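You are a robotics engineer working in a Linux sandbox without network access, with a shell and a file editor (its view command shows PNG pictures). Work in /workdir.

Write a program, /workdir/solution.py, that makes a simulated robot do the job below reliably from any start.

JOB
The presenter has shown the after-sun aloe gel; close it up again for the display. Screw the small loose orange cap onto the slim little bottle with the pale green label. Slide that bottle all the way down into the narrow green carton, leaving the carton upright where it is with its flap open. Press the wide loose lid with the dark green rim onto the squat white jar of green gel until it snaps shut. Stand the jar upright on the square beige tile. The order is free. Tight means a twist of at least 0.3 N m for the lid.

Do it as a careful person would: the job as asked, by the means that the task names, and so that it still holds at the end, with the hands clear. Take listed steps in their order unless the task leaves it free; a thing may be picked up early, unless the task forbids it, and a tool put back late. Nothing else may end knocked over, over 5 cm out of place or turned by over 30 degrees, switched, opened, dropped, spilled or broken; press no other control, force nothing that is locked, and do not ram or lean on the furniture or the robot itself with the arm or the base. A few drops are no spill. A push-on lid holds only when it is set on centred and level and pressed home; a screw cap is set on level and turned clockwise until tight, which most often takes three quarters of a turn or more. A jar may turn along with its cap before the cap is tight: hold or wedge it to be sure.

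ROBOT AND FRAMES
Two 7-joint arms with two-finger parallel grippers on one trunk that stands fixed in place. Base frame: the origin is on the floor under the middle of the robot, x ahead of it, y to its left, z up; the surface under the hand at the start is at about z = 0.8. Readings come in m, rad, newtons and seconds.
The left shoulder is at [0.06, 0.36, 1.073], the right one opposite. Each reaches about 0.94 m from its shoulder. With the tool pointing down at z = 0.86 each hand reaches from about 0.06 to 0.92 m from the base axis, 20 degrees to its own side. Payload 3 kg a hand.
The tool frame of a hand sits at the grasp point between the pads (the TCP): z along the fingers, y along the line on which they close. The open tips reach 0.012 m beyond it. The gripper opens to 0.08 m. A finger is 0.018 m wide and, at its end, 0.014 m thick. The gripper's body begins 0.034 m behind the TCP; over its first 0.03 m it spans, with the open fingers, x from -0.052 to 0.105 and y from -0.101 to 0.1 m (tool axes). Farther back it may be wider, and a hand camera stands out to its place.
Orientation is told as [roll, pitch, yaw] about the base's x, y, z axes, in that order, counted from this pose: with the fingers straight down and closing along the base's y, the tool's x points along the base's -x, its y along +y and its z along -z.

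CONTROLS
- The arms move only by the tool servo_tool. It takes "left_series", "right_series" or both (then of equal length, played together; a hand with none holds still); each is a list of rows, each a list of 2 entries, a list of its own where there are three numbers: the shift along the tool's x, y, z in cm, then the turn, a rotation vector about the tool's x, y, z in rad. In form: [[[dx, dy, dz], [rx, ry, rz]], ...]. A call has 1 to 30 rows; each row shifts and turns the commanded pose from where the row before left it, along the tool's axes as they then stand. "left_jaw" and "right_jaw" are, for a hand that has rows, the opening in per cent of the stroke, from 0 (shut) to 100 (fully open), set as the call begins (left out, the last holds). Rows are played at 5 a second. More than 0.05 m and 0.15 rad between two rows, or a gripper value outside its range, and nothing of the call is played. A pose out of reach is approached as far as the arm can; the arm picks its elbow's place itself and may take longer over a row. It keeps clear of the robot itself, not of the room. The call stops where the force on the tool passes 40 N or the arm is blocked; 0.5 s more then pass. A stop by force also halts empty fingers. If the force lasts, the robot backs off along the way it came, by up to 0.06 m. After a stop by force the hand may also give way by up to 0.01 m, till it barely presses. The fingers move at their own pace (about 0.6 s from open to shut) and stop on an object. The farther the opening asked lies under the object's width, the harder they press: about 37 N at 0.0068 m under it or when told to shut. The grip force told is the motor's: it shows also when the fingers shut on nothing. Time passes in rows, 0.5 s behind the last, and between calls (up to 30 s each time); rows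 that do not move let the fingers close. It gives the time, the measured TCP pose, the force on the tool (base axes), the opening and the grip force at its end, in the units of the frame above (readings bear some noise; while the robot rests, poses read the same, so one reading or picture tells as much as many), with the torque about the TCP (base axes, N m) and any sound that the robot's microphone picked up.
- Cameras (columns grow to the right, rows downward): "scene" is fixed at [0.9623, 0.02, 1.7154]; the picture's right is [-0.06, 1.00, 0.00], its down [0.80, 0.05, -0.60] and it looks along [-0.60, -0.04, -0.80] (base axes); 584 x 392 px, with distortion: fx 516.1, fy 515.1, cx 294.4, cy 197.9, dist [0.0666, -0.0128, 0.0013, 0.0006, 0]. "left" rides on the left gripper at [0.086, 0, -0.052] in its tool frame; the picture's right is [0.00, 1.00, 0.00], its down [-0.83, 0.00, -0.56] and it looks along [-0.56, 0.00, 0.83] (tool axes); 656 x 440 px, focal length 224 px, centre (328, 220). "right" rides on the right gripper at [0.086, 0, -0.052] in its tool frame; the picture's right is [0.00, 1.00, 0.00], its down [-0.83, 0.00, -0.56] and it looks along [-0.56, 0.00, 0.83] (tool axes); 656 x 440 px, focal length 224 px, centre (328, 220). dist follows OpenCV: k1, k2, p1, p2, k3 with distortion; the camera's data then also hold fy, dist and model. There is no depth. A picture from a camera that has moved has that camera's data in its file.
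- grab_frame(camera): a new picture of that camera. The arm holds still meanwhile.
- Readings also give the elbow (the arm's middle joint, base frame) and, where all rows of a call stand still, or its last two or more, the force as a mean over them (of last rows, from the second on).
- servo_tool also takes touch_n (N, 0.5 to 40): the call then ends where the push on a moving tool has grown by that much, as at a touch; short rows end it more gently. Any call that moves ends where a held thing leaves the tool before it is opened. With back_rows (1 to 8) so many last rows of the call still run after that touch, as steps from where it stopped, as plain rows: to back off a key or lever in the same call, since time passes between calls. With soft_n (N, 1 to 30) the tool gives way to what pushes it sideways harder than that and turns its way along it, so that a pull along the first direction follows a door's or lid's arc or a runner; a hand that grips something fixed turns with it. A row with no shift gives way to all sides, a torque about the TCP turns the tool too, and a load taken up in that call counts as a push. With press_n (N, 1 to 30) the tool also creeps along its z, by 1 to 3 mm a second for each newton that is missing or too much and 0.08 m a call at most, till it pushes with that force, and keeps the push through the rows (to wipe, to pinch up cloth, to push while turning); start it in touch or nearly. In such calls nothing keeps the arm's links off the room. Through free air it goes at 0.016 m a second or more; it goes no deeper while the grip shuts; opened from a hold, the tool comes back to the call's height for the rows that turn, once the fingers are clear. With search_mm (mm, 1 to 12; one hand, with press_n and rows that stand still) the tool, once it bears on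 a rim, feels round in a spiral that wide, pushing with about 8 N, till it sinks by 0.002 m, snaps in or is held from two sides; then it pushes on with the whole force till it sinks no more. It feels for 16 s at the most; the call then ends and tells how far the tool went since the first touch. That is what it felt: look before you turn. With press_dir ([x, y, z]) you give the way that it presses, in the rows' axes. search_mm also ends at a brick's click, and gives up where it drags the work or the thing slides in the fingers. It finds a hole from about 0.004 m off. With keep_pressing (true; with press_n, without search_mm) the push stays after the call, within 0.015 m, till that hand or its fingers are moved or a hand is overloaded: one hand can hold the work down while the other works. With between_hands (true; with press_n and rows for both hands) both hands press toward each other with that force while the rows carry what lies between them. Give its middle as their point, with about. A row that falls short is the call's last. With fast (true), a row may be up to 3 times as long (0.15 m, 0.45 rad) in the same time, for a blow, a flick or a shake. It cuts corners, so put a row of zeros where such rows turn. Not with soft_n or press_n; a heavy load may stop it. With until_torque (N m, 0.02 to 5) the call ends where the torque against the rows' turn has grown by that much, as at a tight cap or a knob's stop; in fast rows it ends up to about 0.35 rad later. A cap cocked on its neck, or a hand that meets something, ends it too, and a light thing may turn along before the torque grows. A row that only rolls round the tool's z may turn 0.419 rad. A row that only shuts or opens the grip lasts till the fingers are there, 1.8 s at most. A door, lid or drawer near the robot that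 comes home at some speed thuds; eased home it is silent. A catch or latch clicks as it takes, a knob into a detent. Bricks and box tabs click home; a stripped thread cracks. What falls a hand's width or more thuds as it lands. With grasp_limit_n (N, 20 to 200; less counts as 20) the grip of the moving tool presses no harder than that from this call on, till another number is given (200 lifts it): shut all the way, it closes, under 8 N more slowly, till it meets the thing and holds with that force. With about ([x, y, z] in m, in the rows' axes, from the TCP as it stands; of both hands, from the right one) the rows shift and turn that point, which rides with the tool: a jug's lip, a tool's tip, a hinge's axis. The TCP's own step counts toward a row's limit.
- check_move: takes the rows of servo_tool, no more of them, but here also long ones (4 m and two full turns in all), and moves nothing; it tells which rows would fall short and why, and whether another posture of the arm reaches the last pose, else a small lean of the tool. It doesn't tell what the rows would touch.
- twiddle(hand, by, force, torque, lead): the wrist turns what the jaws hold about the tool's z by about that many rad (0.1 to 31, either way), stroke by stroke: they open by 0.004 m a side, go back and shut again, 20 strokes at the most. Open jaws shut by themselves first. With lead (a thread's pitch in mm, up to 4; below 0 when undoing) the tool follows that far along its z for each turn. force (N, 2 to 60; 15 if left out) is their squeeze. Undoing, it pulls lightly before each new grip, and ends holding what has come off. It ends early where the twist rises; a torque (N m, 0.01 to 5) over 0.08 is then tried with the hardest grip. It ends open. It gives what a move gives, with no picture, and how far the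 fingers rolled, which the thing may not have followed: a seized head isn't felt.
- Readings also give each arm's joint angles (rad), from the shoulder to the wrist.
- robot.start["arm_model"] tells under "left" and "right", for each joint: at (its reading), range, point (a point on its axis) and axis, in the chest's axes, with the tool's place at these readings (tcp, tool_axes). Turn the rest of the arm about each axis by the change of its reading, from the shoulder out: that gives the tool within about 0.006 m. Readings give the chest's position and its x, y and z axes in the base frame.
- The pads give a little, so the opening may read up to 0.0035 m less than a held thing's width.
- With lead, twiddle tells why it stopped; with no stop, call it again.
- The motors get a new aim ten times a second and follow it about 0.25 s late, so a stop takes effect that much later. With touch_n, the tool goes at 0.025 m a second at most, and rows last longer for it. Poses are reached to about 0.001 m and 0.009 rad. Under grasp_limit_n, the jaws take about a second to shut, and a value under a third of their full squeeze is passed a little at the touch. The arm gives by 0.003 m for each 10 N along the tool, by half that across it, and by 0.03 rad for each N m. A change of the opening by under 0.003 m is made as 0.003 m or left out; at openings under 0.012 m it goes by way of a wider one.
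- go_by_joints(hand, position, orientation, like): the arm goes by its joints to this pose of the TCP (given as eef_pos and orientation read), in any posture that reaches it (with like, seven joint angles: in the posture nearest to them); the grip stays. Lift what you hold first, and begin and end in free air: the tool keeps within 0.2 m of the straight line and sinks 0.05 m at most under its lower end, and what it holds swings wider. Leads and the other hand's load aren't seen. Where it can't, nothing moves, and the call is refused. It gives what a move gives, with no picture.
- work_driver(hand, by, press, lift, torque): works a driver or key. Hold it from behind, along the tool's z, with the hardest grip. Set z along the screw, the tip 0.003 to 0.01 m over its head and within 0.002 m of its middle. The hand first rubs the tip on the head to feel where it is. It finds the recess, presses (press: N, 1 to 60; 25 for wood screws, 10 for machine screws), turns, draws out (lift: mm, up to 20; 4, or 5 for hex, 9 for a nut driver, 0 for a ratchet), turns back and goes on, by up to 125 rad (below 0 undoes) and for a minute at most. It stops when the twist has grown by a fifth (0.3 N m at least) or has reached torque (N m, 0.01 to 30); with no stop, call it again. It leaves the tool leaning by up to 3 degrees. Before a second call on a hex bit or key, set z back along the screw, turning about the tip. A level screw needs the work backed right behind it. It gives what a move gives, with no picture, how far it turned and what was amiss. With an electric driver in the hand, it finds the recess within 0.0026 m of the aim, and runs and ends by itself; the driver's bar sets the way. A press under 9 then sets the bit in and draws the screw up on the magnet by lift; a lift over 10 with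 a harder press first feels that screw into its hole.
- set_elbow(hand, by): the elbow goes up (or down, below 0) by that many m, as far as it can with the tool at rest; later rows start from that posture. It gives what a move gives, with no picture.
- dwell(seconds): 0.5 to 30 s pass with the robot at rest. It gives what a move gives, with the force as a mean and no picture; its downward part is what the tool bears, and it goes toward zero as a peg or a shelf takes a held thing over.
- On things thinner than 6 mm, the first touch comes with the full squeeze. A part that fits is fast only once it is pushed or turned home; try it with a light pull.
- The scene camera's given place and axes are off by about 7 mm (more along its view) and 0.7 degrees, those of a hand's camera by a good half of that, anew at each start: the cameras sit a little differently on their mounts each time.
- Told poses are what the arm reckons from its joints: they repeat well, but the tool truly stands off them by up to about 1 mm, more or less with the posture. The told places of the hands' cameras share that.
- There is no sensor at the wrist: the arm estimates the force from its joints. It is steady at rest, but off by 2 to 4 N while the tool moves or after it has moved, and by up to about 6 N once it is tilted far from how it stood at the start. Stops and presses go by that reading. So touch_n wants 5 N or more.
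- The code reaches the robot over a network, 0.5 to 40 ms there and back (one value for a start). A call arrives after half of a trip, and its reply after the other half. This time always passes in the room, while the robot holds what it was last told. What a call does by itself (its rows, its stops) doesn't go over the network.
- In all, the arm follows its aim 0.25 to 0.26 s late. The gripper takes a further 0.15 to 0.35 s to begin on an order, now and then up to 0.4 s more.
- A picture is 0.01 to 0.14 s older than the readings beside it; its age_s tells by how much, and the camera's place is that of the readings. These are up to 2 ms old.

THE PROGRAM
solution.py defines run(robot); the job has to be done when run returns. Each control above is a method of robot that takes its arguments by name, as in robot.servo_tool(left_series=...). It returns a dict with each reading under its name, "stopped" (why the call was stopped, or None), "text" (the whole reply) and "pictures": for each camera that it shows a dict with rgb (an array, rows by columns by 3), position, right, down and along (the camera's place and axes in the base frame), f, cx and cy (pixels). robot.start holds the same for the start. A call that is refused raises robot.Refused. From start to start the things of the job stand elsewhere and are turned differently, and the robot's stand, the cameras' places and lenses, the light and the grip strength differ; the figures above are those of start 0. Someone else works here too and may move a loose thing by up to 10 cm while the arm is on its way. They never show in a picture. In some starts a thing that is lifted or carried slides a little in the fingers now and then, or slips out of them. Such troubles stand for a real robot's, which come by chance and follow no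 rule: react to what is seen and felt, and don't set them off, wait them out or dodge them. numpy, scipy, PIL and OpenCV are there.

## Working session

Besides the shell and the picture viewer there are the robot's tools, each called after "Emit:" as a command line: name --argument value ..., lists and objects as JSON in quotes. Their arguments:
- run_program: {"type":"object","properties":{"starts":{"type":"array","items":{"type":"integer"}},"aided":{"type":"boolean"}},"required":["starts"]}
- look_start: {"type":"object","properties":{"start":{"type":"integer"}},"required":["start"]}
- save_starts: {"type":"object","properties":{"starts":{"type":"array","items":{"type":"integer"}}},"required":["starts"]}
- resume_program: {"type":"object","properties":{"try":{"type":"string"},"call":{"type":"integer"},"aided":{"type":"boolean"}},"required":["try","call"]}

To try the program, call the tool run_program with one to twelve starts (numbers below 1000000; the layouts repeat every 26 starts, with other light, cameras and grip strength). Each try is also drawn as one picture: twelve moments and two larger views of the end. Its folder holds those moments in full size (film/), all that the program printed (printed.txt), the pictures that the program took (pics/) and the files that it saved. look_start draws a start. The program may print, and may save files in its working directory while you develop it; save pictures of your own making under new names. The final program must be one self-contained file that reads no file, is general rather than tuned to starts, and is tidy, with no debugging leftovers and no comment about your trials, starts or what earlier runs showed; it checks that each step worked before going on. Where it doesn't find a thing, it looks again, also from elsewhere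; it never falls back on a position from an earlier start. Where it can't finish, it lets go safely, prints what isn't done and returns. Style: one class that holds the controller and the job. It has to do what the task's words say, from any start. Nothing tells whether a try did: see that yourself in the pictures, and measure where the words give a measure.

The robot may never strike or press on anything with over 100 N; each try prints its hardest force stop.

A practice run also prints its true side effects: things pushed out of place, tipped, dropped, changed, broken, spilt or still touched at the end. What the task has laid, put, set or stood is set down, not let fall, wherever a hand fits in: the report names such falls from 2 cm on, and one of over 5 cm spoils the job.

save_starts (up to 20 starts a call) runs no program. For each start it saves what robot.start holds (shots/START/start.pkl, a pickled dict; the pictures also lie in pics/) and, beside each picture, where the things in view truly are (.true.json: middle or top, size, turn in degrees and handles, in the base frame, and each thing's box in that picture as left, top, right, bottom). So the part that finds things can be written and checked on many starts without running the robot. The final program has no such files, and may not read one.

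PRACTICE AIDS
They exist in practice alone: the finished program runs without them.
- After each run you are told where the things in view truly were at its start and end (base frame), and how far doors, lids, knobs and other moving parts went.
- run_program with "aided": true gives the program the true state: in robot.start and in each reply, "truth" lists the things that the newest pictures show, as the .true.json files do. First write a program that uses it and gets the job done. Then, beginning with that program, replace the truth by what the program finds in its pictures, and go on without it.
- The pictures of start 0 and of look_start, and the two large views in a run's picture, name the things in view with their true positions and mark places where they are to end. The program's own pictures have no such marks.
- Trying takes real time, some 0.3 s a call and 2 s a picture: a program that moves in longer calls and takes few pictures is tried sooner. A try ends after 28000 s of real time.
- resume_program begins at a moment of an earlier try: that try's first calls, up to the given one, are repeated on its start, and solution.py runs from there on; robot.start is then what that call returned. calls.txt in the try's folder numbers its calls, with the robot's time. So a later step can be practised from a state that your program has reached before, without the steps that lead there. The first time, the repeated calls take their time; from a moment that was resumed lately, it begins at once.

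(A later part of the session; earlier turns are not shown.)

```bash
cd /workdir/dev && cat src/a_head.py src/b_motion.py
```

```text
from contextlib import suppress
from itertools import combinations
from types import SimpleNamespace

import cv2
import numpy as np
from scipy.ndimage import binary_opening, map_coordinates
from scipy.optimize import least_squares
from scipy.spatial.transform import Rotation

HANDS = ("left", "right")
OTHER = {"left": "right", "right": "left"}
SIDE = {"left": 1.0, "right": -1.0}
DOWN = np.diag([-1.0, 1.0, -1.0])
STILL = [[0.0, 0.0, 0.0], [0.0, 0.0, 0.0]]
STROKE = 0.08
TIP = 0.012
TABLE = 0.8
HIGH = 1.12
TIGHT = 0.33

# Radius and height of the round things.
ROUND = {"cap": (0.012, 0.016), "bottle": (0.015, 0.122), "capped bottle": (0.015, 0.126),
         "lid": (0.036, 0.0095), "jar": (0.032, 0.049), "shut jar": (0.036, 0.053)}
# Height of the TCP over the thing's foot, the width gripped there and the opening to come with.
GRIP = {"cap": (0.0142, 0.024, 0.044), "bottle": (0.121, 0.0175, 0.044),
        "capped bottle": (0.124, 0.024, 0.044), "lid": (0.0142, 0.072, 0.08),
        "jar": (0.035, 0.064, 0.08), "shut jar": (0.05, 0.072, 0.08)}
# The body and the top of a thing that has been closed, and the height of the top's foot.
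CLOSED = {"capped bottle": ("bottle", "cap", 0.11), "shut jar": ("jar", "lid", 0.044)}
PARTS = {"capped bottle": ("cap",), "shut jar": ("lid",), "full carton": ("bottle", "cap")}
CARTON = (0.020, 0.023, 0.136)
TILE = (0.06, 0.012)
LEANS = (-0.45, -0.3, -0.15, 0.15, 0.3)
STEEP = (0.8,)
END_TO_END = (0.008, 0.016)
# The hand and the wrist without the fingers: low and high corners of boxes in the tool frame.
HAND_BOXES = [[-0.026, -0.104, -0.125, 0.026, 0.104, -0.034],
              [-0.053, -0.018, -0.088, 0.0, 0.018, -0.048],
              [0.0, -0.016, -0.105, 0.108, 0.016, -0.05],
              [-0.047, -0.047, -0.31, 0.047, 0.047, -0.11],
              [-0.03, -0.097, -0.168, 0.03, 0.097, -0.11]]

# A hand camera's place and axes as built, in the hand's frame (the base's axes when it points down).
MOUNT = (DOWN @ [0.0864, 0.0, -0.0521], DOWN @ [[0, -0.8269, -0.5623], [1, 0, 0], [0, -0.5623, 0.8269]])
# Ranges of log(red / green), log(blue / green) and log(green), each less the cloth's.
COLOURS = {"cloth": ((-0.03, 0.03), (-0.03, 0.03), (-0.9, 0.6)),
           "beige": ((0.06, 0.14), (-0.12, -0.02), (-0.7, 0.5)),
           "orange": ((0.0, 0.35), (-1.5, -0.38), (-1.1, 0.6)),
           "amber": ((-0.07, 0.35), (-1.5, -0.14), (-1.1, 0.8)),
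           "teal": ((-1.2, -0.28), (0.03, 0.35), (-2.5, -0.3)),
           "white": ((-0.24, -0.07), (0.0, 0.2), (-0.7, 0.7)),
           "pale": ((-0.27, -0.1), (-0.3, -0.08), (-0.8, 0.7)),
           "deep": ((-0.5, -0.14), (-0.4, 0.1), (-3.0, -0.35))}
COLOUR_SLACK = (0.025, 0.03, 0.15)
SURE = 0.5


def turn_of(pose):
    """The rotation of a pose [x, y, z, roll, pitch, yaw], a hand's or a thing's."""
    return Rotation.from_euler("xyz", pose[..., 3:]).as_matrix()


def axes(pose):
    """The tool's axes, as columns."""
    return turn_of(pose) @ DOWN


def placed(points, pose):
    """Points of a thing's own frame where they are at its pose, or at each of several."""
    return points @ np.swapaxes(turn_of(pose), -1, -2) + pose[..., None, :3]


def along(place, height):
    """The point of a thing's axis at that height over its foot."""
    return placed(np.array([0.0, 0.0, height]), place)[0]


def lies(place):
    """Whether a thing at that place is on its side."""
    return 0 < place[4] < np.pi


def lowest(name, place):
    return placed(SOLIDS[name][0], place)[:, 2].min()


def best_of(matches):
    """The match with the highest score."""
    return max(matches, key=lambda match: match[0])


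def wrapped(angle):
    return (angle + np.pi) % (2 * np.pi) - np.pi


def raised(pose, by):
    return pose + np.array([0.0, 0.0, by, 0.0, 0.0, 0.0])


def backed(pose, by):
    """The pose drawn back along the fingers."""
    return pose - np.r_[by * axes(pose)[:, 2], 0.0, 0.0, 0.0]


def way_out(pose, height):
    """The poses by which a hand draws back along its fingers and then rises to that height."""
    back = backed(pose, np.clip(height - pose[2], 0.0, 0.16))
    return [back, raised(back, max(height - back[2], 0.0))]


def between(start, goal, step, turn):
    """Evenly spaced poses after start, up to goal."""
    change = goal - start
    count = np.ceil(max(np.linalg.norm(change[:3]) / step, np.abs(change[3:]).sum() / turn, 1.0))
    return [start + change * share for share in np.arange(1, count + 1) / count]


def circle(count):
    angle = np.linspace(0.0, 2 * np.pi, count, endpoint=False)
    return np.c_[np.cos(angle), np.sin(angle), np.zeros(count)]


def drum(radius, *heights, count=36):
    return np.vstack([radius * circle(count) + [0, 0, z] for z in heights])


def block(low, high, counts=(2, 2, 2)):
    """A grid of points that fills a box."""
    return np.stack(np.meshgrid(*map(np.linspace, low, high, counts)), -1).reshape(-1, 3)


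def finger_boxes(gap):
    return [[-0.0105, min(s * gap / 2, s * (gap / 2 + thick)), back, 0.0105, max(s * gap / 2, s * (gap / 2 + thick)), front]
            for s in (-1, 1) for thick, back, front in ((0.016, -0.014, TIP), (0.029, -0.036, -0.014))]


def altered(view, **changes):
    return SimpleNamespace(**{**vars(view), **changes})


def eye(view):
    return placed(view.mount[0], view.pose)[0]


def project(view, points):
    local = (points - eye(view)) @ (turn_of(view.pose) @ view.mount[1])
    return view.focal * local[..., :2] / np.maximum(local[..., 2:], 1e-3) + view.centre


def pixels(image, at):
    """The image's values at these points; beyond it, those of its border."""
    at = np.clip(at + 0.5, 0, np.array(image.shape[::-1]) - 1).astype(int)
    return image[at[..., 1], at[..., 0]]


def masked(view, solids):
    """The view less what these convex solids cover."""
    free = view.free.copy()
    for points in solids:
        outline = cv2.convexHull(np.clip(project(view, points), -3000, 3000).round().astype(np.int32))
        cv2.fillConvexPoly(free, outline, 0)
        cv2.polylines(free, [outline], True, 0, 4)
    return altered(view, free=free)


# A surface is a row [point, normal] for each of its samples.

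def facing(points, normal):
    return np.c_[points, np.broadcast_to(normal, points.shape)]


def wall(radius, low, high):
    return facing(drum(radius, *np.linspace(low, high, 3), count=12), drum(1.0, 0, 0, 0, count=12))


def disc(inner, outer, height, up=1.0):
    return facing(np.vstack([drum(inner, height, count=6), drum(outer, height, count=10)]), [0, 0, up])


def panel(low, high):
    return facing(block(low, high, (4, 4, 1)), [0, 0, 1.0])


def carton_walls(low, high):
    return np.vstack([facing(block(np.r_[side - half, low], np.r_[side + half, high], counts), np.r_[np.sign(side), 0])
                      for s in (-1, 1) for side, half, counts in (
                          (np.array([s * CARTON[0], 0]), [0, 0.019], (1, 3, 3)),
                          (np.array([0, s * CARTON[1]]), [0.016, 0], (3, 1, 3)))])


def lid_surfaces(foot):
    return [("white", disc(0.008, 0.022, foot + 0.008)),
            ("teal", np.vstack([disc(0.03, 0.032, foot + 0.009), wall(0.035, foot + 0.003, foot + 0.006)]))]


def cap_surfaces(foot):
    side = wall(0.011, foot + 0.003, foot + 0.013)
    return [("amber", np.vstack([disc(0.003, 0.008, foot + 0.016), disc(0.0102, 0.0102, foot, -1.0), side])), ("orange", side)]


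def lid_outlines(foot):
    return [("dark", facing(drum(0.0348, foot, foot + 0.0083), 0.0)), ("light", facing(drum(0.0258, foot + 0.0077), [0, 0, 1.0]))]


CARTON_SOLIDS = [block([-CARTON[0], -CARTON[1], 0.0], CARTON, (4, 4, 11)),
                 np.array([[CARTON[0] + out, y, CARTON[2] + up] for y in np.linspace(-CARTON[1], CARTON[1], 4)
                           for out, up in ((0.0, 0.0), (0.013, 0.003), (0.026, 0.005), (0.04, 0.008), (0.042, 0.022))])]
# Points all over the convex parts of each thing. The tile's lie within it, as fingers may come close to it.
SOLIDS = {name: [drum(radius, *np.linspace(0, height, 2 + int(height / 0.015)), count=6 + int(radius * 450))]
          for name, (radius, height) in ROUND.items()}
SOLIDS.update({"carton": CARTON_SOLIDS, "full carton": CARTON_SOLIDS,
               "tile": [block([-0.052, -0.052, 0.001], [0.052, 0.052, 0.001], (13, 13, 1))]})
BODY = [("pale", wall(0.014, 0.03, 0.07)), ("white", np.vstack([wall(0.014, 0.008, 0.018), wall(0.014, 0.082, 0.096)]))]
BOX = [("pale", carton_walls(0.025, 0.128)), ("pale", panel([0.025, -0.018, 0.139], [0.054, 0.018, 0.139]))]
# The coloured surfaces by which each thing is known. The middle of the first is the one to look for.
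SURFACES = {
    "cap": cap_surfaces(0.0),
    "bottle": BODY + [("deep", disc(0.001, 0.003, 0.122)), ("amber", facing(drum(0.0108, 0.1062, count=12), 0.7 * circle(12) + [0, 0, 0.3]))],
    "capped bottle": cap_surfaces(0.11) + BODY,
    "lid": lid_surfaces(0.0),
    "jar": [("deep", disc(0.006, 0.016, 0.04)), ("white", np.vstack([wall(0.031, 0.012, 0.044), disc(0.031, 0.031, 0.049)]))],
    "shut jar": lid_surfaces(0.044) + [("white in any light", wall(0.031, 0.008, 0.028))],
    "carton": [("deep", panel([-0.012, -0.015, 0.136], [0.012, 0.015, 0.136])), ("deep", disc(0.002, 0.005, 0.128))] + BOX,
    "full carton": [("amber", disc(0.002, 0.005, 0.128))] + BOX,
    "tile": [("beige", panel([-0.035, -0.055, 0.012], [0.055, 0.055, 0.012])),
             ("white", panel([-0.057, -0.055, 0.012], [-0.044, 0.055, 0.012]))],
}
LABEL = ("pale", np.vstack([facing(drum(0.0152, 0.0245), [0, 0, 1.0]), facing(drum(0.0152, 0.075), [0, 0, -1.0])]))
OPENING = ("dark", facing(block([-0.0177, -0.0208, 0.136], [0.0177, 0.0208, 0.136], (2, 2, 1)), 0.0))
PADS = [block([-0.009, s * 0.04, -0.0095], [0.0102, s * 0.0492, 0.0046]) for s in (-1, 1)]
# Convex parts with a clear outline. A corner counts unless its normal is turned from the camera.
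OUTLINES = {
    "cap": [("orange", facing(drum(0.0116, 0.0003, 0.0154), 0.0))],
    "bottle": [LABEL, ("dark", facing(drum(0.0076, 0.122), [0, 0, 1.0])), ("orange", facing(drum(0.01185, 0.105), circle(36)))],
    "capped bottle": [LABEL, ("orange", facing(drum(0.0118, 0.1046, 0.1254), 0.0))],
    "lid": lid_outlines(0.0),
    "jar": [("dark", facing(drum(0.03045, 0.049), circle(36)))],
    "shut jar": lid_outlines(0.044),
    "carton": [OPENING],
    "full carton": [OPENING],
    "tile": [("beige", facing(block([-0.04, -0.06, 0.012], [0.06, 0.06, 0.012], (2, 2, 1)), 0.0))],
    "pads": [("dark", facing(pad - MOUNT[0], pad * [0, 1, 0] * (np.abs(pad) < 0.045))) for pad in PADS],
}


class AloeGelJob:
    def __init__(self, robot):
        self.robot = robot
        self.now = dict(robot.start)
        self.aim = {hand: self.pose(hand) for hand in HANDS}
        self.gap = {hand: STROKE for hand in HANDS}
        self.load = {hand: None for hand in HANDS}
        self.mount = {}
        self.at = {}
        self.tile = None
        self.clutter = np.zeros((0, 3))
        self.heard = ""
        self.begun = set()
        self.made_fast = set()
        self.upset = False
        self.slant = 0.0
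        self.chance = np.random.default_rng(0)

    # ---- Moving ----

    def pose(self, hand):
        """The measured pose, its yaw counted on through the wrist's whole range."""
        pose = np.array(self.now[hand + "_eef_pos"] + self.now[hand + "_orientation"], float)
        middle = self.mid_yaw(hand, pose)
        pose[5] = middle + wrapped(pose[5] - middle)
        return pose

    def opening(self, hand):
        return self.now[hand + "_opening"]

    def servo(self, hand, rows, **options):
        """Plays rows with one hand and returns why they were stopped, if they were."""
        reply = self.robot.servo_tool(**{hand + "_series": rows}, **options)
        self.now.update(reply)
        self.heard += str(reply.get("heard", ""))
        return reply["stopped"]

    def glide(self, hand, *goals, step=0.045, turn=0.14, **options):
        """Goes through the goals in straight lines; returns why it stopped early, or None."""
        path = [self.aim[hand]]
        for goal in goals:
            if not np.allclose(goal, path[-1]):
                path += between(path[-1], goal, step, turn)
        for begin in range(0, len(path) - 1, 30):
            part = path[begin:begin + 31]
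            rows = [[(axes(a).T @ (b - a)[:3] * 100).tolist(),
                     Rotation.from_matrix(axes(a).T @ axes(b)).as_rotvec().tolist()]
                    for a, b in zip(part, part[1:])]
            stopped = self.servo(hand, rows, **options)
            self.aim[hand] = self.pose(hand) if stopped else part[-1]
            if stopped:
                return stopped
        return None

    def move(self, hand, *goals, **options):
        """A move through free air, which has to arrive."""
        for way in (goals, goals[-1:]):
            stopped = self.glide(hand, *way, **options)
            self.check_loads()
            miss = self.pose(hand) - self.aim[hand]
            if stopped or np.linalg.norm(miss[:3]) > 0.012 or np.abs(miss[3:]).max() > 0.1:
                self.aim[hand] = self.pose(hand)
                raise RuntimeError(f"the {hand} hand did not arrive: {stopped or 'out of reach'}")
            self.aim[hand] = self.aim[hand] + 0.6 * miss
            if np.linalg.norm(miss[:3]) < 0.0025:
                return

    def touch(self, hand, goal, force=6.0, step=0.004):
        """Creeps toward the goal; true if something was met on the way."""
        stopped = self.glide(hand, goal, step=step, touch_n=force)
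        self.check_loads()
        return bool(stopped)

    def jaws(self, hand, gap):
        self.gap[hand] = gap
        if self.servo(hand, [STILL], **{hand + "_jaw": 100 * gap / STROKE}):
            self.aim[hand] = self.pose(hand)
            raise RuntimeError(f"the {hand} fingers met something")

    def check_loads(self):
        for hand in HANDS:
            if self.load[hand] and self.opening(hand) < 0.7 * self.gap[hand]:
                name, self.load[hand] = self.load[hand][0], None
                raise RuntimeError(f"the {name} slipped out of the {hand} hand")

    # ---- Reach ----

    def chain(self, hand, joints):
        """The TCP, the tool's axes, and each joint's point and axis at these joint angles."""
        model = self.robot.start["arm_model"][hand]
        turn, shift = np.eye(3), np.array(self.robot.start["chest position"])
        points, directions = [], []
        for point, axis, angle in zip(model["point"], model["axis"], joints - model["at"]):
            points.append(turn @ point + shift)
            directions.append(turn @ axis)
            step = cv2.Rodrigues(directions[-1] * angle)[0]
            turn, shift = step @ turn, step @ (shift - points[-1]) + points[-1]
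        return turn @ model["tcp"] + shift, turn @ np.transpose(model["tool_axes"]), np.array(points), np.array(directions)

    def posture(self, hand, pose):
        """Joint angles, elbow up and well inside their ranges, that reach the pose; else None."""
        joints = np.array(self.robot.start["arm_model"][hand]["at"])
        low, high = np.transpose(self.robot.start["arm_model"][hand]["range"]) + [[0.1], [-0.1]]
        low[3], high[3] = 0.7, high[3] + 0.06
        if 0.1 < abs(pose[4]) < 1.0:
            low[5] = 0.5
        home = np.array(self.robot.start[hand + "_eef_pos"] + self.robot.start[hand + "_orientation"])
        for goal in between(home, pose, 0.1, 0.35) + [pose] * 6:
            tcp, tool, points, directions = self.chain(hand, joints)
            miss = np.r_[goal[:3] - tcp, Rotation.from_matrix(axes(goal) @ tool.T).as_rotvec()]
            jacobian = np.vstack([np.cross(directions, tcp - points).T, directions.T])
            upright = -0.3 * joints * (np.arange(7) == 2)
            change = np.linalg.solve(jacobian @ jacobian.T + 1e-4 * np.eye(6), miss - jacobian @ upright)
            joints = np.clip(joints + upright + jacobian.T @ change, low, high)
        return joints if np.linalg.norm(miss) < 0.003 else None

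    def reaches(self, hand, *poses):
        return all(self.posture(hand, pose) is not None for pose in poses)

    def comes_to(self, hand, pose):
        """Whether the hand reaches the pose all the way in from high up."""
        return self.reaches(hand, *way_out(pose, HIGH)[::-1], backed(pose, 0.05), pose)

    def shoulder(self, hand):
        return self.chain(hand, np.zeros(7))[2][0]

    def bearing(self, hand, point):
        return np.arctan2(*(point[:2] - self.shoulder(hand)[:2])[::-1])

    def mid_yaw(self, hand, point):
        """The yaw over the point at which the last joint is in the middle of its range."""
        return self.bearing(hand, point) - SIDE[hand] * np.pi / 4

    # ---- Room ----

    def obstacles(self, skip=()):
        return np.vstack([placed(solid, self.at[name]) for name in self.at if name not in skip for solid in SOLIDS[name]]
                         + [np.zeros((0, 3))])

    def room(self, hand, poses, points, gap, laden=False, aloft=False):
        """The least distance of the hand from the points and the table, which only aloft counts for fingers and load."""
        boxes = HAND_BOXES + finger_boxes(gap)
        if laden and self.load[hand]:
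            name, grip = self.load[hand]
            solid = placed(SOLIDS[name][0], grip) @ DOWN
            boxes = boxes + [np.r_[solid.min(axis=0), solid.max(axis=0)]]
        boxes = np.array(boxes)
        middle, half = (boxes[:, 3:] + boxes[:, :3]) / 2, (boxes[:, 3:] - boxes[:, :3]) / 2
        shoulder, least = self.shoulder(hand), 0.1
        for pose in poses:
            tool = axes(pose)
            bottoms = pose[2] + middle @ tool[2] - half @ np.abs(tool[2])
            least = min(least, bottoms[:None if aloft else len(HAND_BOXES)].min() - TABLE)
            near = points[np.linalg.norm(points - pose[:3] + 0.1 * tool[:, 2], axis=1) < 0.3]
            if not len(near):
                continue
            beyond = np.abs(((near - pose[:3]) @ tool)[:, None] - middle) - half
            least = min(least, np.linalg.norm(np.maximum(beyond, 0), axis=2).min())
            flange = pose[:3] - 0.207 * tool[:, 2]
            across = np.cross(tool[:, 2], shoulder + [0, 0, 0.3] - flange)
            across /= np.linalg.norm(across)
            wrist = near - flange - 0.088 * np.cross(across, tool[:, 2])
            wrist -= np.outer(np.clip(wrist @ across, -0.08, 0.08), across)
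            least = min(least, np.linalg.norm(wrist, axis=1).min() - 0.06)
        return least

    def stances(self, hand, point, gap, skip=(), leans=(0.0,), yaws=None, least=0.01, laden=False):
        """The poses with the TCP at the point that the hand can come straight in to, the roomiest first."""
        points, bearing, middle = self.obstacles(skip), self.bearing(hand, point), self.mid_yaw(hand, point)
        yaws = middle + np.radians(np.arange(-150, 151, 10)) if yaws is None else middle + wrapped(np.array(yaws) - middle)
        ranked = []
        for lean in leans:
            for yaw in yaws[np.abs(yaws - middle) < 2.7]:
                pose = np.r_[point[:2], point[2] + TIP * (np.cos(lean) - 1) + 0.0105 * abs(np.sin(lean)), 0.0, lean, yaw]
                way = [backed(pose, by) for by in (0.0, 0.02, 0.045, 0.07, 0.1, 0.13, 0.16)]
                room = self.room(hand, way, points, gap, laden)
                if room >= least:
                    merit = min(room, 0.035) + 0.5 * min(self.room(hand, way[:1], self.clutter, gap, laden), 0.02)
                    ranked.append((0.003 * abs(yaw - bearing - self.slant) + 0.03 * abs(lean) - merit, pose))
        ranked.sort(key=lambda entry: entry[0])
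        return (pose for _, pose in ranked[:40] if self.comes_to(hand, pose))

    def stance(self, *arguments, **options):
        return next(self.stances(*arguments, **options), None)

    def travel(self, hand, goal):
        """Goes back, across and in to the goal, around things or no higher than it takes to keep clear."""
        start, points = self.aim[hand], np.vstack([self.obstacles(), self.clutter])
        aside = np.r_[goal[1] - start[1], start[0] - goal[0], np.zeros(4)]
        for height in np.arange(min(start[2], goal[2]), 1.3, 0.02):
            out, back = way_out(start, height), way_out(goal, height)[::-1]
            for share in (0.0, -0.2, 0.2, -0.4, 0.4):
                via = (out[-1] + back[0]) / 2 + share * aside
                if share and not (0.36 < via[0] < 0.65 and abs(via[1]) < 0.35):
                    continue
                way = between(out[-1], via, 0.015, 0.1) + between(via, back[0], 0.015, 0.1)
                if (self.room(hand, way, points, self.gap[hand], laden=True, aloft=True) > 0.02
                        and self.reaches(hand, out[-1], via, back[0])):
                    return self.move(hand, *out, via, *back, goal, step=0.03 if self.load[hand] else 0.045)
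        raise RuntimeError(f"the {hand} hand has no clear way")

    def park(self, hand):
        """Takes the hand up and to its own side, and the arm back to its usual posture."""
        rest = np.array([0.33, 0.56 * SIDE[hand], 1.2, 0.0, 0.0, 0.0])
        if np.abs(self.aim[hand] - rest).max() < 0.03:
            return
        self.glide(hand, *way_out(self.aim[hand], 1.06))
        self.aim[hand] = self.pose(hand)
        self.glide(hand, rest)
        usual = self.posture(hand, rest)
        if np.abs(self.now[hand + "_joint angles"] - usual).max() > 0.6 and self.pose(hand)[2] > 1.05:
            self.now.update(self.robot.go_by_joints(hand=hand, position=rest[:3].tolist(), orientation=[0, 0, 0], like=usual.tolist()))
            self.aim[hand] = rest
        if np.abs(self.pose(hand) - rest).max() > 0.03:
            self.aim[hand] = self.pose(hand)
            raise RuntimeError(f"the {hand} hand did not get out of the way")
```

```bash
cd /workdir/dev && cat src/c_vision.py
```

```text
    # ---- Seeing ----

    def look(self, hand):
        """A new picture of the hand's camera, sorted by colours that are judged against the cloth's."""
        picture = self.robot.grab_frame(camera=hand)["pictures"][hand]
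        rgb = np.asarray(picture["rgb"], np.float32)
        red, green, blue = cv2.split(np.log(cv2.GaussianBlur(rgb, (0, 0), 0.8) + 12))
        tone = np.dstack([red - green, blue - green, green])
        some = tone[:280:4, ::4].reshape(-1, 3)
        cloth = some[np.all((some > [0.05, -0.35, 4.4]) & (some < [0.35, 0.0, 6.0]), axis=1)]
        tone -= np.median(cloth if len(cloth) else some, axis=0)
        colour = {}
        for name, ranges in COLOURS.items():
            beyond = (tone - np.clip(tone, *np.float32(ranges).T)) / np.float32(COLOUR_SLACK)
            colour[name] = np.exp(-0.5 * np.einsum("ijk,ijk->ij", beyond, beyond))
        colour["white in any light"] = np.maximum(colour["white"], 0.3)
        rgb = cv2.GaussianBlur(rgb, (0, 0), 0.6)
        grey = rgb @ np.float32([0.5, 0.3, 0.2])
        shade = {"light": grey, "dark": -grey, "orange": rgb[..., 0] - rgb[..., 2],
                 "pale": tone @ np.float32([-200, -350, 0]), "beige": tone @ np.float32([500, -300, 0])}
        free = np.zeros(grey.shape, np.uint8)
        free[3:-45, 3:-3] = 1
        view = SimpleNamespace(pose=self.pose(hand), mount=MOUNT, focal=picture["f"], colour=colour, shade=shade,
                               centre=np.array([picture["cx"], picture["cy"]]) - 0.5, free=free)
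        if hand not in self.mount:
            self.mount[hand] = self.calibrate(view)
        view.mount = self.mount[hand]
        return masked(view, [placed(block(box[:3], box[3:]) @ DOWN, view.pose) for box in finger_boxes(self.opening(hand))])

    def calibrate(self, view):
        """Works out how the camera sits on its mount from where it sees the open finger pads."""
        view = altered(view, pose=np.zeros(6))
        edges = self.edges(view, "pads", np.r_[MOUNT[0], 0, 0, 0], 2.0)
        shifts = MOUNT[0] + block([-0.012] * 3, [0.012] * 3, (25, 25, 25))
        at, grey = project(view, edges[:, :3] + shifts[:, None]), np.log(view.shade["light"] + 20)
        contrast = np.clip(pixels(grey, at + 2 * edges[:, 3:5]) - pixels(grey, at - 2 * edges[:, 3:5]), 0, 0.6)
        place, support = self.fit([view], "pads", np.r_[shifts[contrast.sum(1).argmax()], 0, 0, 0], 0.004 * np.eye(6))
        return MOUNT[0] - (place[:3] - MOUNT[0]) @ turn_of(place), turn_of(place).T @ MOUNT[1]

    def likeness(self, views, name, places):
        """How well, from 0 to 1, the thing's colours are seen at each place in its two best views."""
        scores, turns = [], turn_of(places)
        for view in views:
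            logs = parts = shown = turned = 0.0
            camera = np.einsum("ni,nij->nj", eye(view) - places[:, :3], turns)
            for colour, surface in SURFACES[name]:
                ray = camera[:, None] - surface[:, :3]
                weight = np.maximum((ray * surface[:, 3:]).sum(2) / np.linalg.norm(ray, axis=2) - 0.1, 0.0)
                at = project(view, surface[:, :3] @ turns.swapaxes(1, 2) + places[:, None, :3])
                seen = weight * pixels(view.free, at)
                share = (seen * pixels(view.colour[colour], at)).sum(1) / (seen.sum(1) + 1e-9)
                count = np.minimum(seen.sum(1), 1.0)
                logs, parts = logs + count * np.log(share + 0.02), parts + count
                shown, turned = shown + seen.sum(1), turned + weight.sum(1)
            scores.append(np.exp(logs / (parts + 1e-9)) * np.minimum(shown / (0.6 * turned + 1e-9), 1.0))
        return np.sort(scores, axis=0)[-2:].mean(axis=0)

    def edges(self, view, name, place, reach):
        """Rows of: a point on the thing's outline, its normal in the picture, the edge along that, its strength."""
        found = []
        for shade, corners in OUTLINES[name]:
            at = project(view, placed(corners[:, :3], place))
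            shown = (((eye(view) - place[:3]) @ turn_of(place) - corners[:, :3]) * corners[:, 3:]).sum(1) >= 0
            ring = cv2.convexHull(at.astype(np.float32), returnPoints=False)[:, 0]
            points, normals = [np.zeros((0, 3))], [np.zeros((0, 2))]
            for a, b in zip(ring, np.roll(ring, -1)):
                length = np.linalg.norm(at[b] - at[a])
                if 0.3 < length < 1000 and (shown[a] or shown[b]):
                    shares = (np.arange(1 + length // 3)[:, None] + 0.5) / (1 + length // 3)
                    points.append(corners[a, :3] + shares * (corners[b] - corners[a])[:3])
                    normals.append(np.ones_like(shares) * (at[b] - at[a])[::-1] * [1, -1] / length)
            points, normals = np.vstack(points), np.vstack(normals)
            at, steps = project(view, placed(points, place)), np.arange(-reach - 1, reach + 1.1, 0.5)
            line = at[:, None] + steps[:, None] * normals[:, None]
            profile = map_coordinates(view.shade[shade], [line[..., 1], line[..., 0]], order=1, mode="nearest")
            drop, steps = np.maximum(profile[:, :-2] - profile[:, 2:], 1e-3), steps[1:-1]
            peak = np.argmax(drop * np.exp(-0.5 * (steps / reach) ** 2), axis=1)
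            near = drop ** 2 * (np.abs(np.arange(len(steps)) - peak[:, None]) <= 2)
            edge = (at * normals).sum(1) + near @ steps / near.sum(1)
            strength = np.clip(np.sqrt(near.max(1)) / 16 - 0.2, 0.0, 1.0)
            found.append(np.c_[points, normals, edge, strength][pixels(view.free, at) > 0])
        return np.vstack(found)

    def fit(self, views, name, place, ways):
        """Fits the outlines to the edges by changing the place in these ways, each of a likely size.

        Gives the place, and the share of the outlines that edges bear out."""
        def misses(step):
            return np.concatenate([(project(view, placed(rows[:, :3], place + step @ ways)) * rows[:, 3:5]).sum(1) - rows[:, 5]
                                   for view, rows in zip(views, edges)])

        step = np.zeros(len(ways))
        for reach in (5.0, 3.0, 2.0):
            edges = [self.edges(view, name, place + step @ ways, reach) for view in views]
            strength = np.vstack(edges)[:, 6]
            step = least_squares(lambda step: np.r_[misses(step) * strength, 2 * step], step, loss="cauchy", ftol=1e-4).x
        return place + step @ ways, (strength * np.exp(-0.5 * misses(step) ** 2)).sum() / (len(strength) + 1)

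    def judge(self, views, name, place, ways):
        place, support = self.fit(views, name, place, np.array(ways))
        return self.likeness(views, name, place[None])[0] * np.sqrt(support), place

    def search(self, views, name, rest, reach):
        """Score and place of the best match within that reach in x and y, resting as in the place given."""
        def places(tries):
            return np.c_[tries[:, :3] - turn_of(tries) @ [0.0, 0.0, key], tries[:, 3:]]

        colour, surface = SURFACES[name][0]
        key, half = surface[:, 2].mean(), np.r_[reach * np.ones(2), 0.0]
        spots = along(rest, key) + block(-half, half, (half / 0.002).astype(int) + 1)
        hits = sum(pixels(view.colour[colour] * view.free, project(view, spots)) > 0.4 for view in views)
        turns, odds = name not in ROUND or lies(rest), hits ** 2 + 0.001
        spots = self.chance.choice(spots, np.clip(hits.sum() * (2 + 8 * turns), 50, 2500), p=odds / odds.sum())
        tries = np.c_[spots, np.tile(rest[3:], (len(spots), 1))]
        tries[1::2, 5] += turns * (half[0] > 0.02) * self.chance.uniform(-np.pi, np.pi, len(tries) // 2)
        for scatter in (0.006, 0.004, 0.002, 0.001, 0.0):
            best = tries[np.argsort(-self.likeness(views, name, places(tries)))[:40]]
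            nudges = self.chance.normal(size=(8, len(best), 6)) * scatter * [1, 1, 0, 0, 0, 30 * turns]
            tries = np.vstack([best, *(best + nudges)])
        ways = np.diag([0.004, 0.004, 0, 0, 0, 0.1])[[0, 1, 5] if turns else [0, 1]]
        if name != "cap":
            return self.judge(views, name, places(best)[0], ways)
        best[::7, 5] = rest[5] + turns * np.linspace(-1.3, 1.3, 6)
        score, place = best_of(self.judge(views, name, place, ways) for place in places(best[::7]))
        return score, self.right_way_round(views, place)

    def right_way_round(self, views, place):
        """The cap's place, end for end if need be: its open end is darker than the rim around it."""
        height, doubt = ROUND["cap"][1], 0.0
        for view in views:
            for end, outward in ((0.0, -1.0), (height, 1.0)):
                middle, rim = (placed(drum(radius, end, count=12), place) for radius in (0.003, 0.0102))
                ray = eye(view) - middle[0]
                shown = outward * turn_of(place)[:, 2] @ ray / np.linalg.norm(ray)
                if shown > 0.25 and pixels(view.free, project(view, middle)).all():
                    inside, around = (np.median(pixels(view.shade["light"], project(view, ring))) for ring in (middle, rim))
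                    doubt += shown * outward * np.sign(around - 1.22 * inside)
        return np.r_[along(place, height), 0.0, np.pi - place[4], place[5] + np.pi] if doubt > 0 else place

    def stands(self, name, ground, yaw=0.0):
        """The ways a thing may rest on that point of the ground: after a mishap also fallen over."""
        stands = [(0.0, 0.0)]
        if self.upset and name in ("cap", "bottle", "capped bottle", "shut jar"):
            stands += [(ROUND[name][0], np.pi / 2)] + [(ROUND[name][1], np.pi)] * (name == "cap")
        return [raised(np.r_[ground, 0.0, pitch, yaw], up) for up, pitch in stands]

    def rests(self, name):
        """Where to search for a thing, on the table and the tile, and how far around."""
        rests = [(rest, np.array([0.325, 0.52])) for rest in self.stands(name, [0.575, 0.0, TABLE])]
        if self.tile is not None and name in ROUND:
            rests += [(rest, TILE[0]) for rest in self.stands(name, along(self.tile, TILE[1]))]
        return rests + [(self.tile, 0.012)] * (name == "tile" and self.tile is not None)

    def find_things(self, views):
        """Finds the things of the job anew and maps the rest; gives the names of those not found."""
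        self.tile, self.at, missing = self.at.get("tile", self.tile), {}, []
        for name, *closed in (("carton", "full carton"), ("bottle", "capped bottle"), ("jar", "shut jar"),
                              ("lid",), ("cap",), ("tile",)):
            if any(name in PARTS.get(whole, ()) for whole in self.at):
                continue
            score, place, found = best_of((*self.search(views, shape, *rest), shape)
                                          for shape in [name, *self.begun.intersection(closed)] for rest in self.rests(shape))
            if score < SURE:
                missing.append(name)
                continue
            self.at[found] = place
            if found != "tile":
                views = [masked(view, [placed(solid, place) for solid in SOLIDS[found]]) for view in views]
        cells = block([0.2, -0.55, TABLE], [0.92, 0.55, TABLE], (73, 111, 1))
        seen = sum(pixels(view.free, project(view, cells)) for view in views)
        bare = sum(pixels(view.free * np.maximum(view.colour["cloth"], view.colour["beige"]), project(view, cells)) for view in views)
        taken = binary_opening((bare < 0.25 * seen).reshape(111, 73), np.ones((2, 2))).ravel()
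        self.clutter = cells[taken] + [0, 0, 0.025]
        return missing

    def survey(self):
        """Looks the table over with both hands' cameras, from more places while something is missing."""
        views = []
        for x, z, pitch, ys in ((0.55, 1.13, 0.35, (0.3, 0.06)), (0.66, 1.1, 0.2, (0.2,)), (0.45, 1.1, 0.6, (0.18,))):
            for hand in HANDS:
                self.park(OTHER[hand])
                self.park(hand)
                self.jaws(hand, STROKE)
                for y in ys:
                    self.move(hand, np.array([x, y * SIDE[hand], z, 0.0, pitch, 0.0]))
                    views.append(self.look(hand))
            self.park(hand)
            if not self.find_things(views):
                return

    def observe(self, hand, wanted=None):
        """Looks at the hand's load and at all that is in view; true if the wanted thing is seen."""
        view, seen = self.look(hand), False
        if self.load[hand]:
            self.inspect(hand, altered(view, pose=np.zeros(6)))
            view = masked(view, [placed(SOLIDS[self.load[hand][0]][0], self.held(hand, view.pose))])
        for name in sorted(self.at, key=lambda name: (name == "tile", np.linalg.norm((self.at[name][:3] - eye(view))[:2]))):
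            near = self.search([view], name, self.at[name], 0.012)
            score, found = near if near[0] > SURE + 0.1 else best_of([near, self.search([view], name, self.at[name], 0.12)])
            if score > SURE if name == wanted else score > 0.78 and near[0] < SURE:
                self.at[name], seen = found, seen or name == wanted
            view = masked(view, [placed(solid, self.at[name]) for solid in SOLIDS[name]])
        return seen

    def study_cap(self):
        """Tells from close by which way up the cap has come to rest."""
        place = self.at["cap"]
        ground = np.r_[along(place, 0.008)[:2], lowest("cap", place)]
        for hand in HANDS:
            pose = self.stance(hand, ground + [0, 0, 0.08], STROKE, ("cap",))
            if pose is not None:
                self.travel(hand, pose)
                view = self.look(hand)
                score, found = best_of(self.search([view], "cap", rest, 0.02) for rest in self.stands("cap", ground, place[5]))
                self.at["cap"] = found if score > SURE else place
                return

    def inspect(self, hand, view):
        """Measures how the load sits in the fingers, where it may have slid. The open jar shows too little for that."""
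        name, grip = self.load[hand]
        if name == "jar":
            return
        roll, pitch = (np.r_[np.cross(turn, grip[:3]), turn] for turn in np.eye(3)[:2])
        ways = [*np.diag([0.002, 0.001, 0.003, 0, 0, 0])[:3], 0.01 * roll, 0.02 * pitch]
        score, found = self.judge([view], name, grip, ways)
        if score < 0.8:
            score, found = best_of([(score + 0.05, found)] + [
                self.judge([view], name, raised(grip, slide) + swing * pitch, ways)
                for slide in (0.003, 0.0, -0.003, -0.006, -0.009) for swing in (0.0, -0.07, 0.07)])
        if score < SURE + 0.05:
            raise RuntimeError(f"the {name} does not sit well in the fingers")
        self.load[hand] = (name, found)

    def check_whole(self, hand, place):
        """Checks, after a lift by the cap or lid, that the body has not stayed behind at the place."""
        name, grip = self.load[hand]
        body, top, height = CLOSED[name]
        score, found = self.search([self.look(hand)], body, place, 0.006)
        if score > SURE + 0.1:
            self.at[body], self.load[hand] = found, (top, np.r_[along(grip, height), grip[3:]])
            self.made_fast.discard(top)
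            raise RuntimeError(f"only the {top} came along")
```

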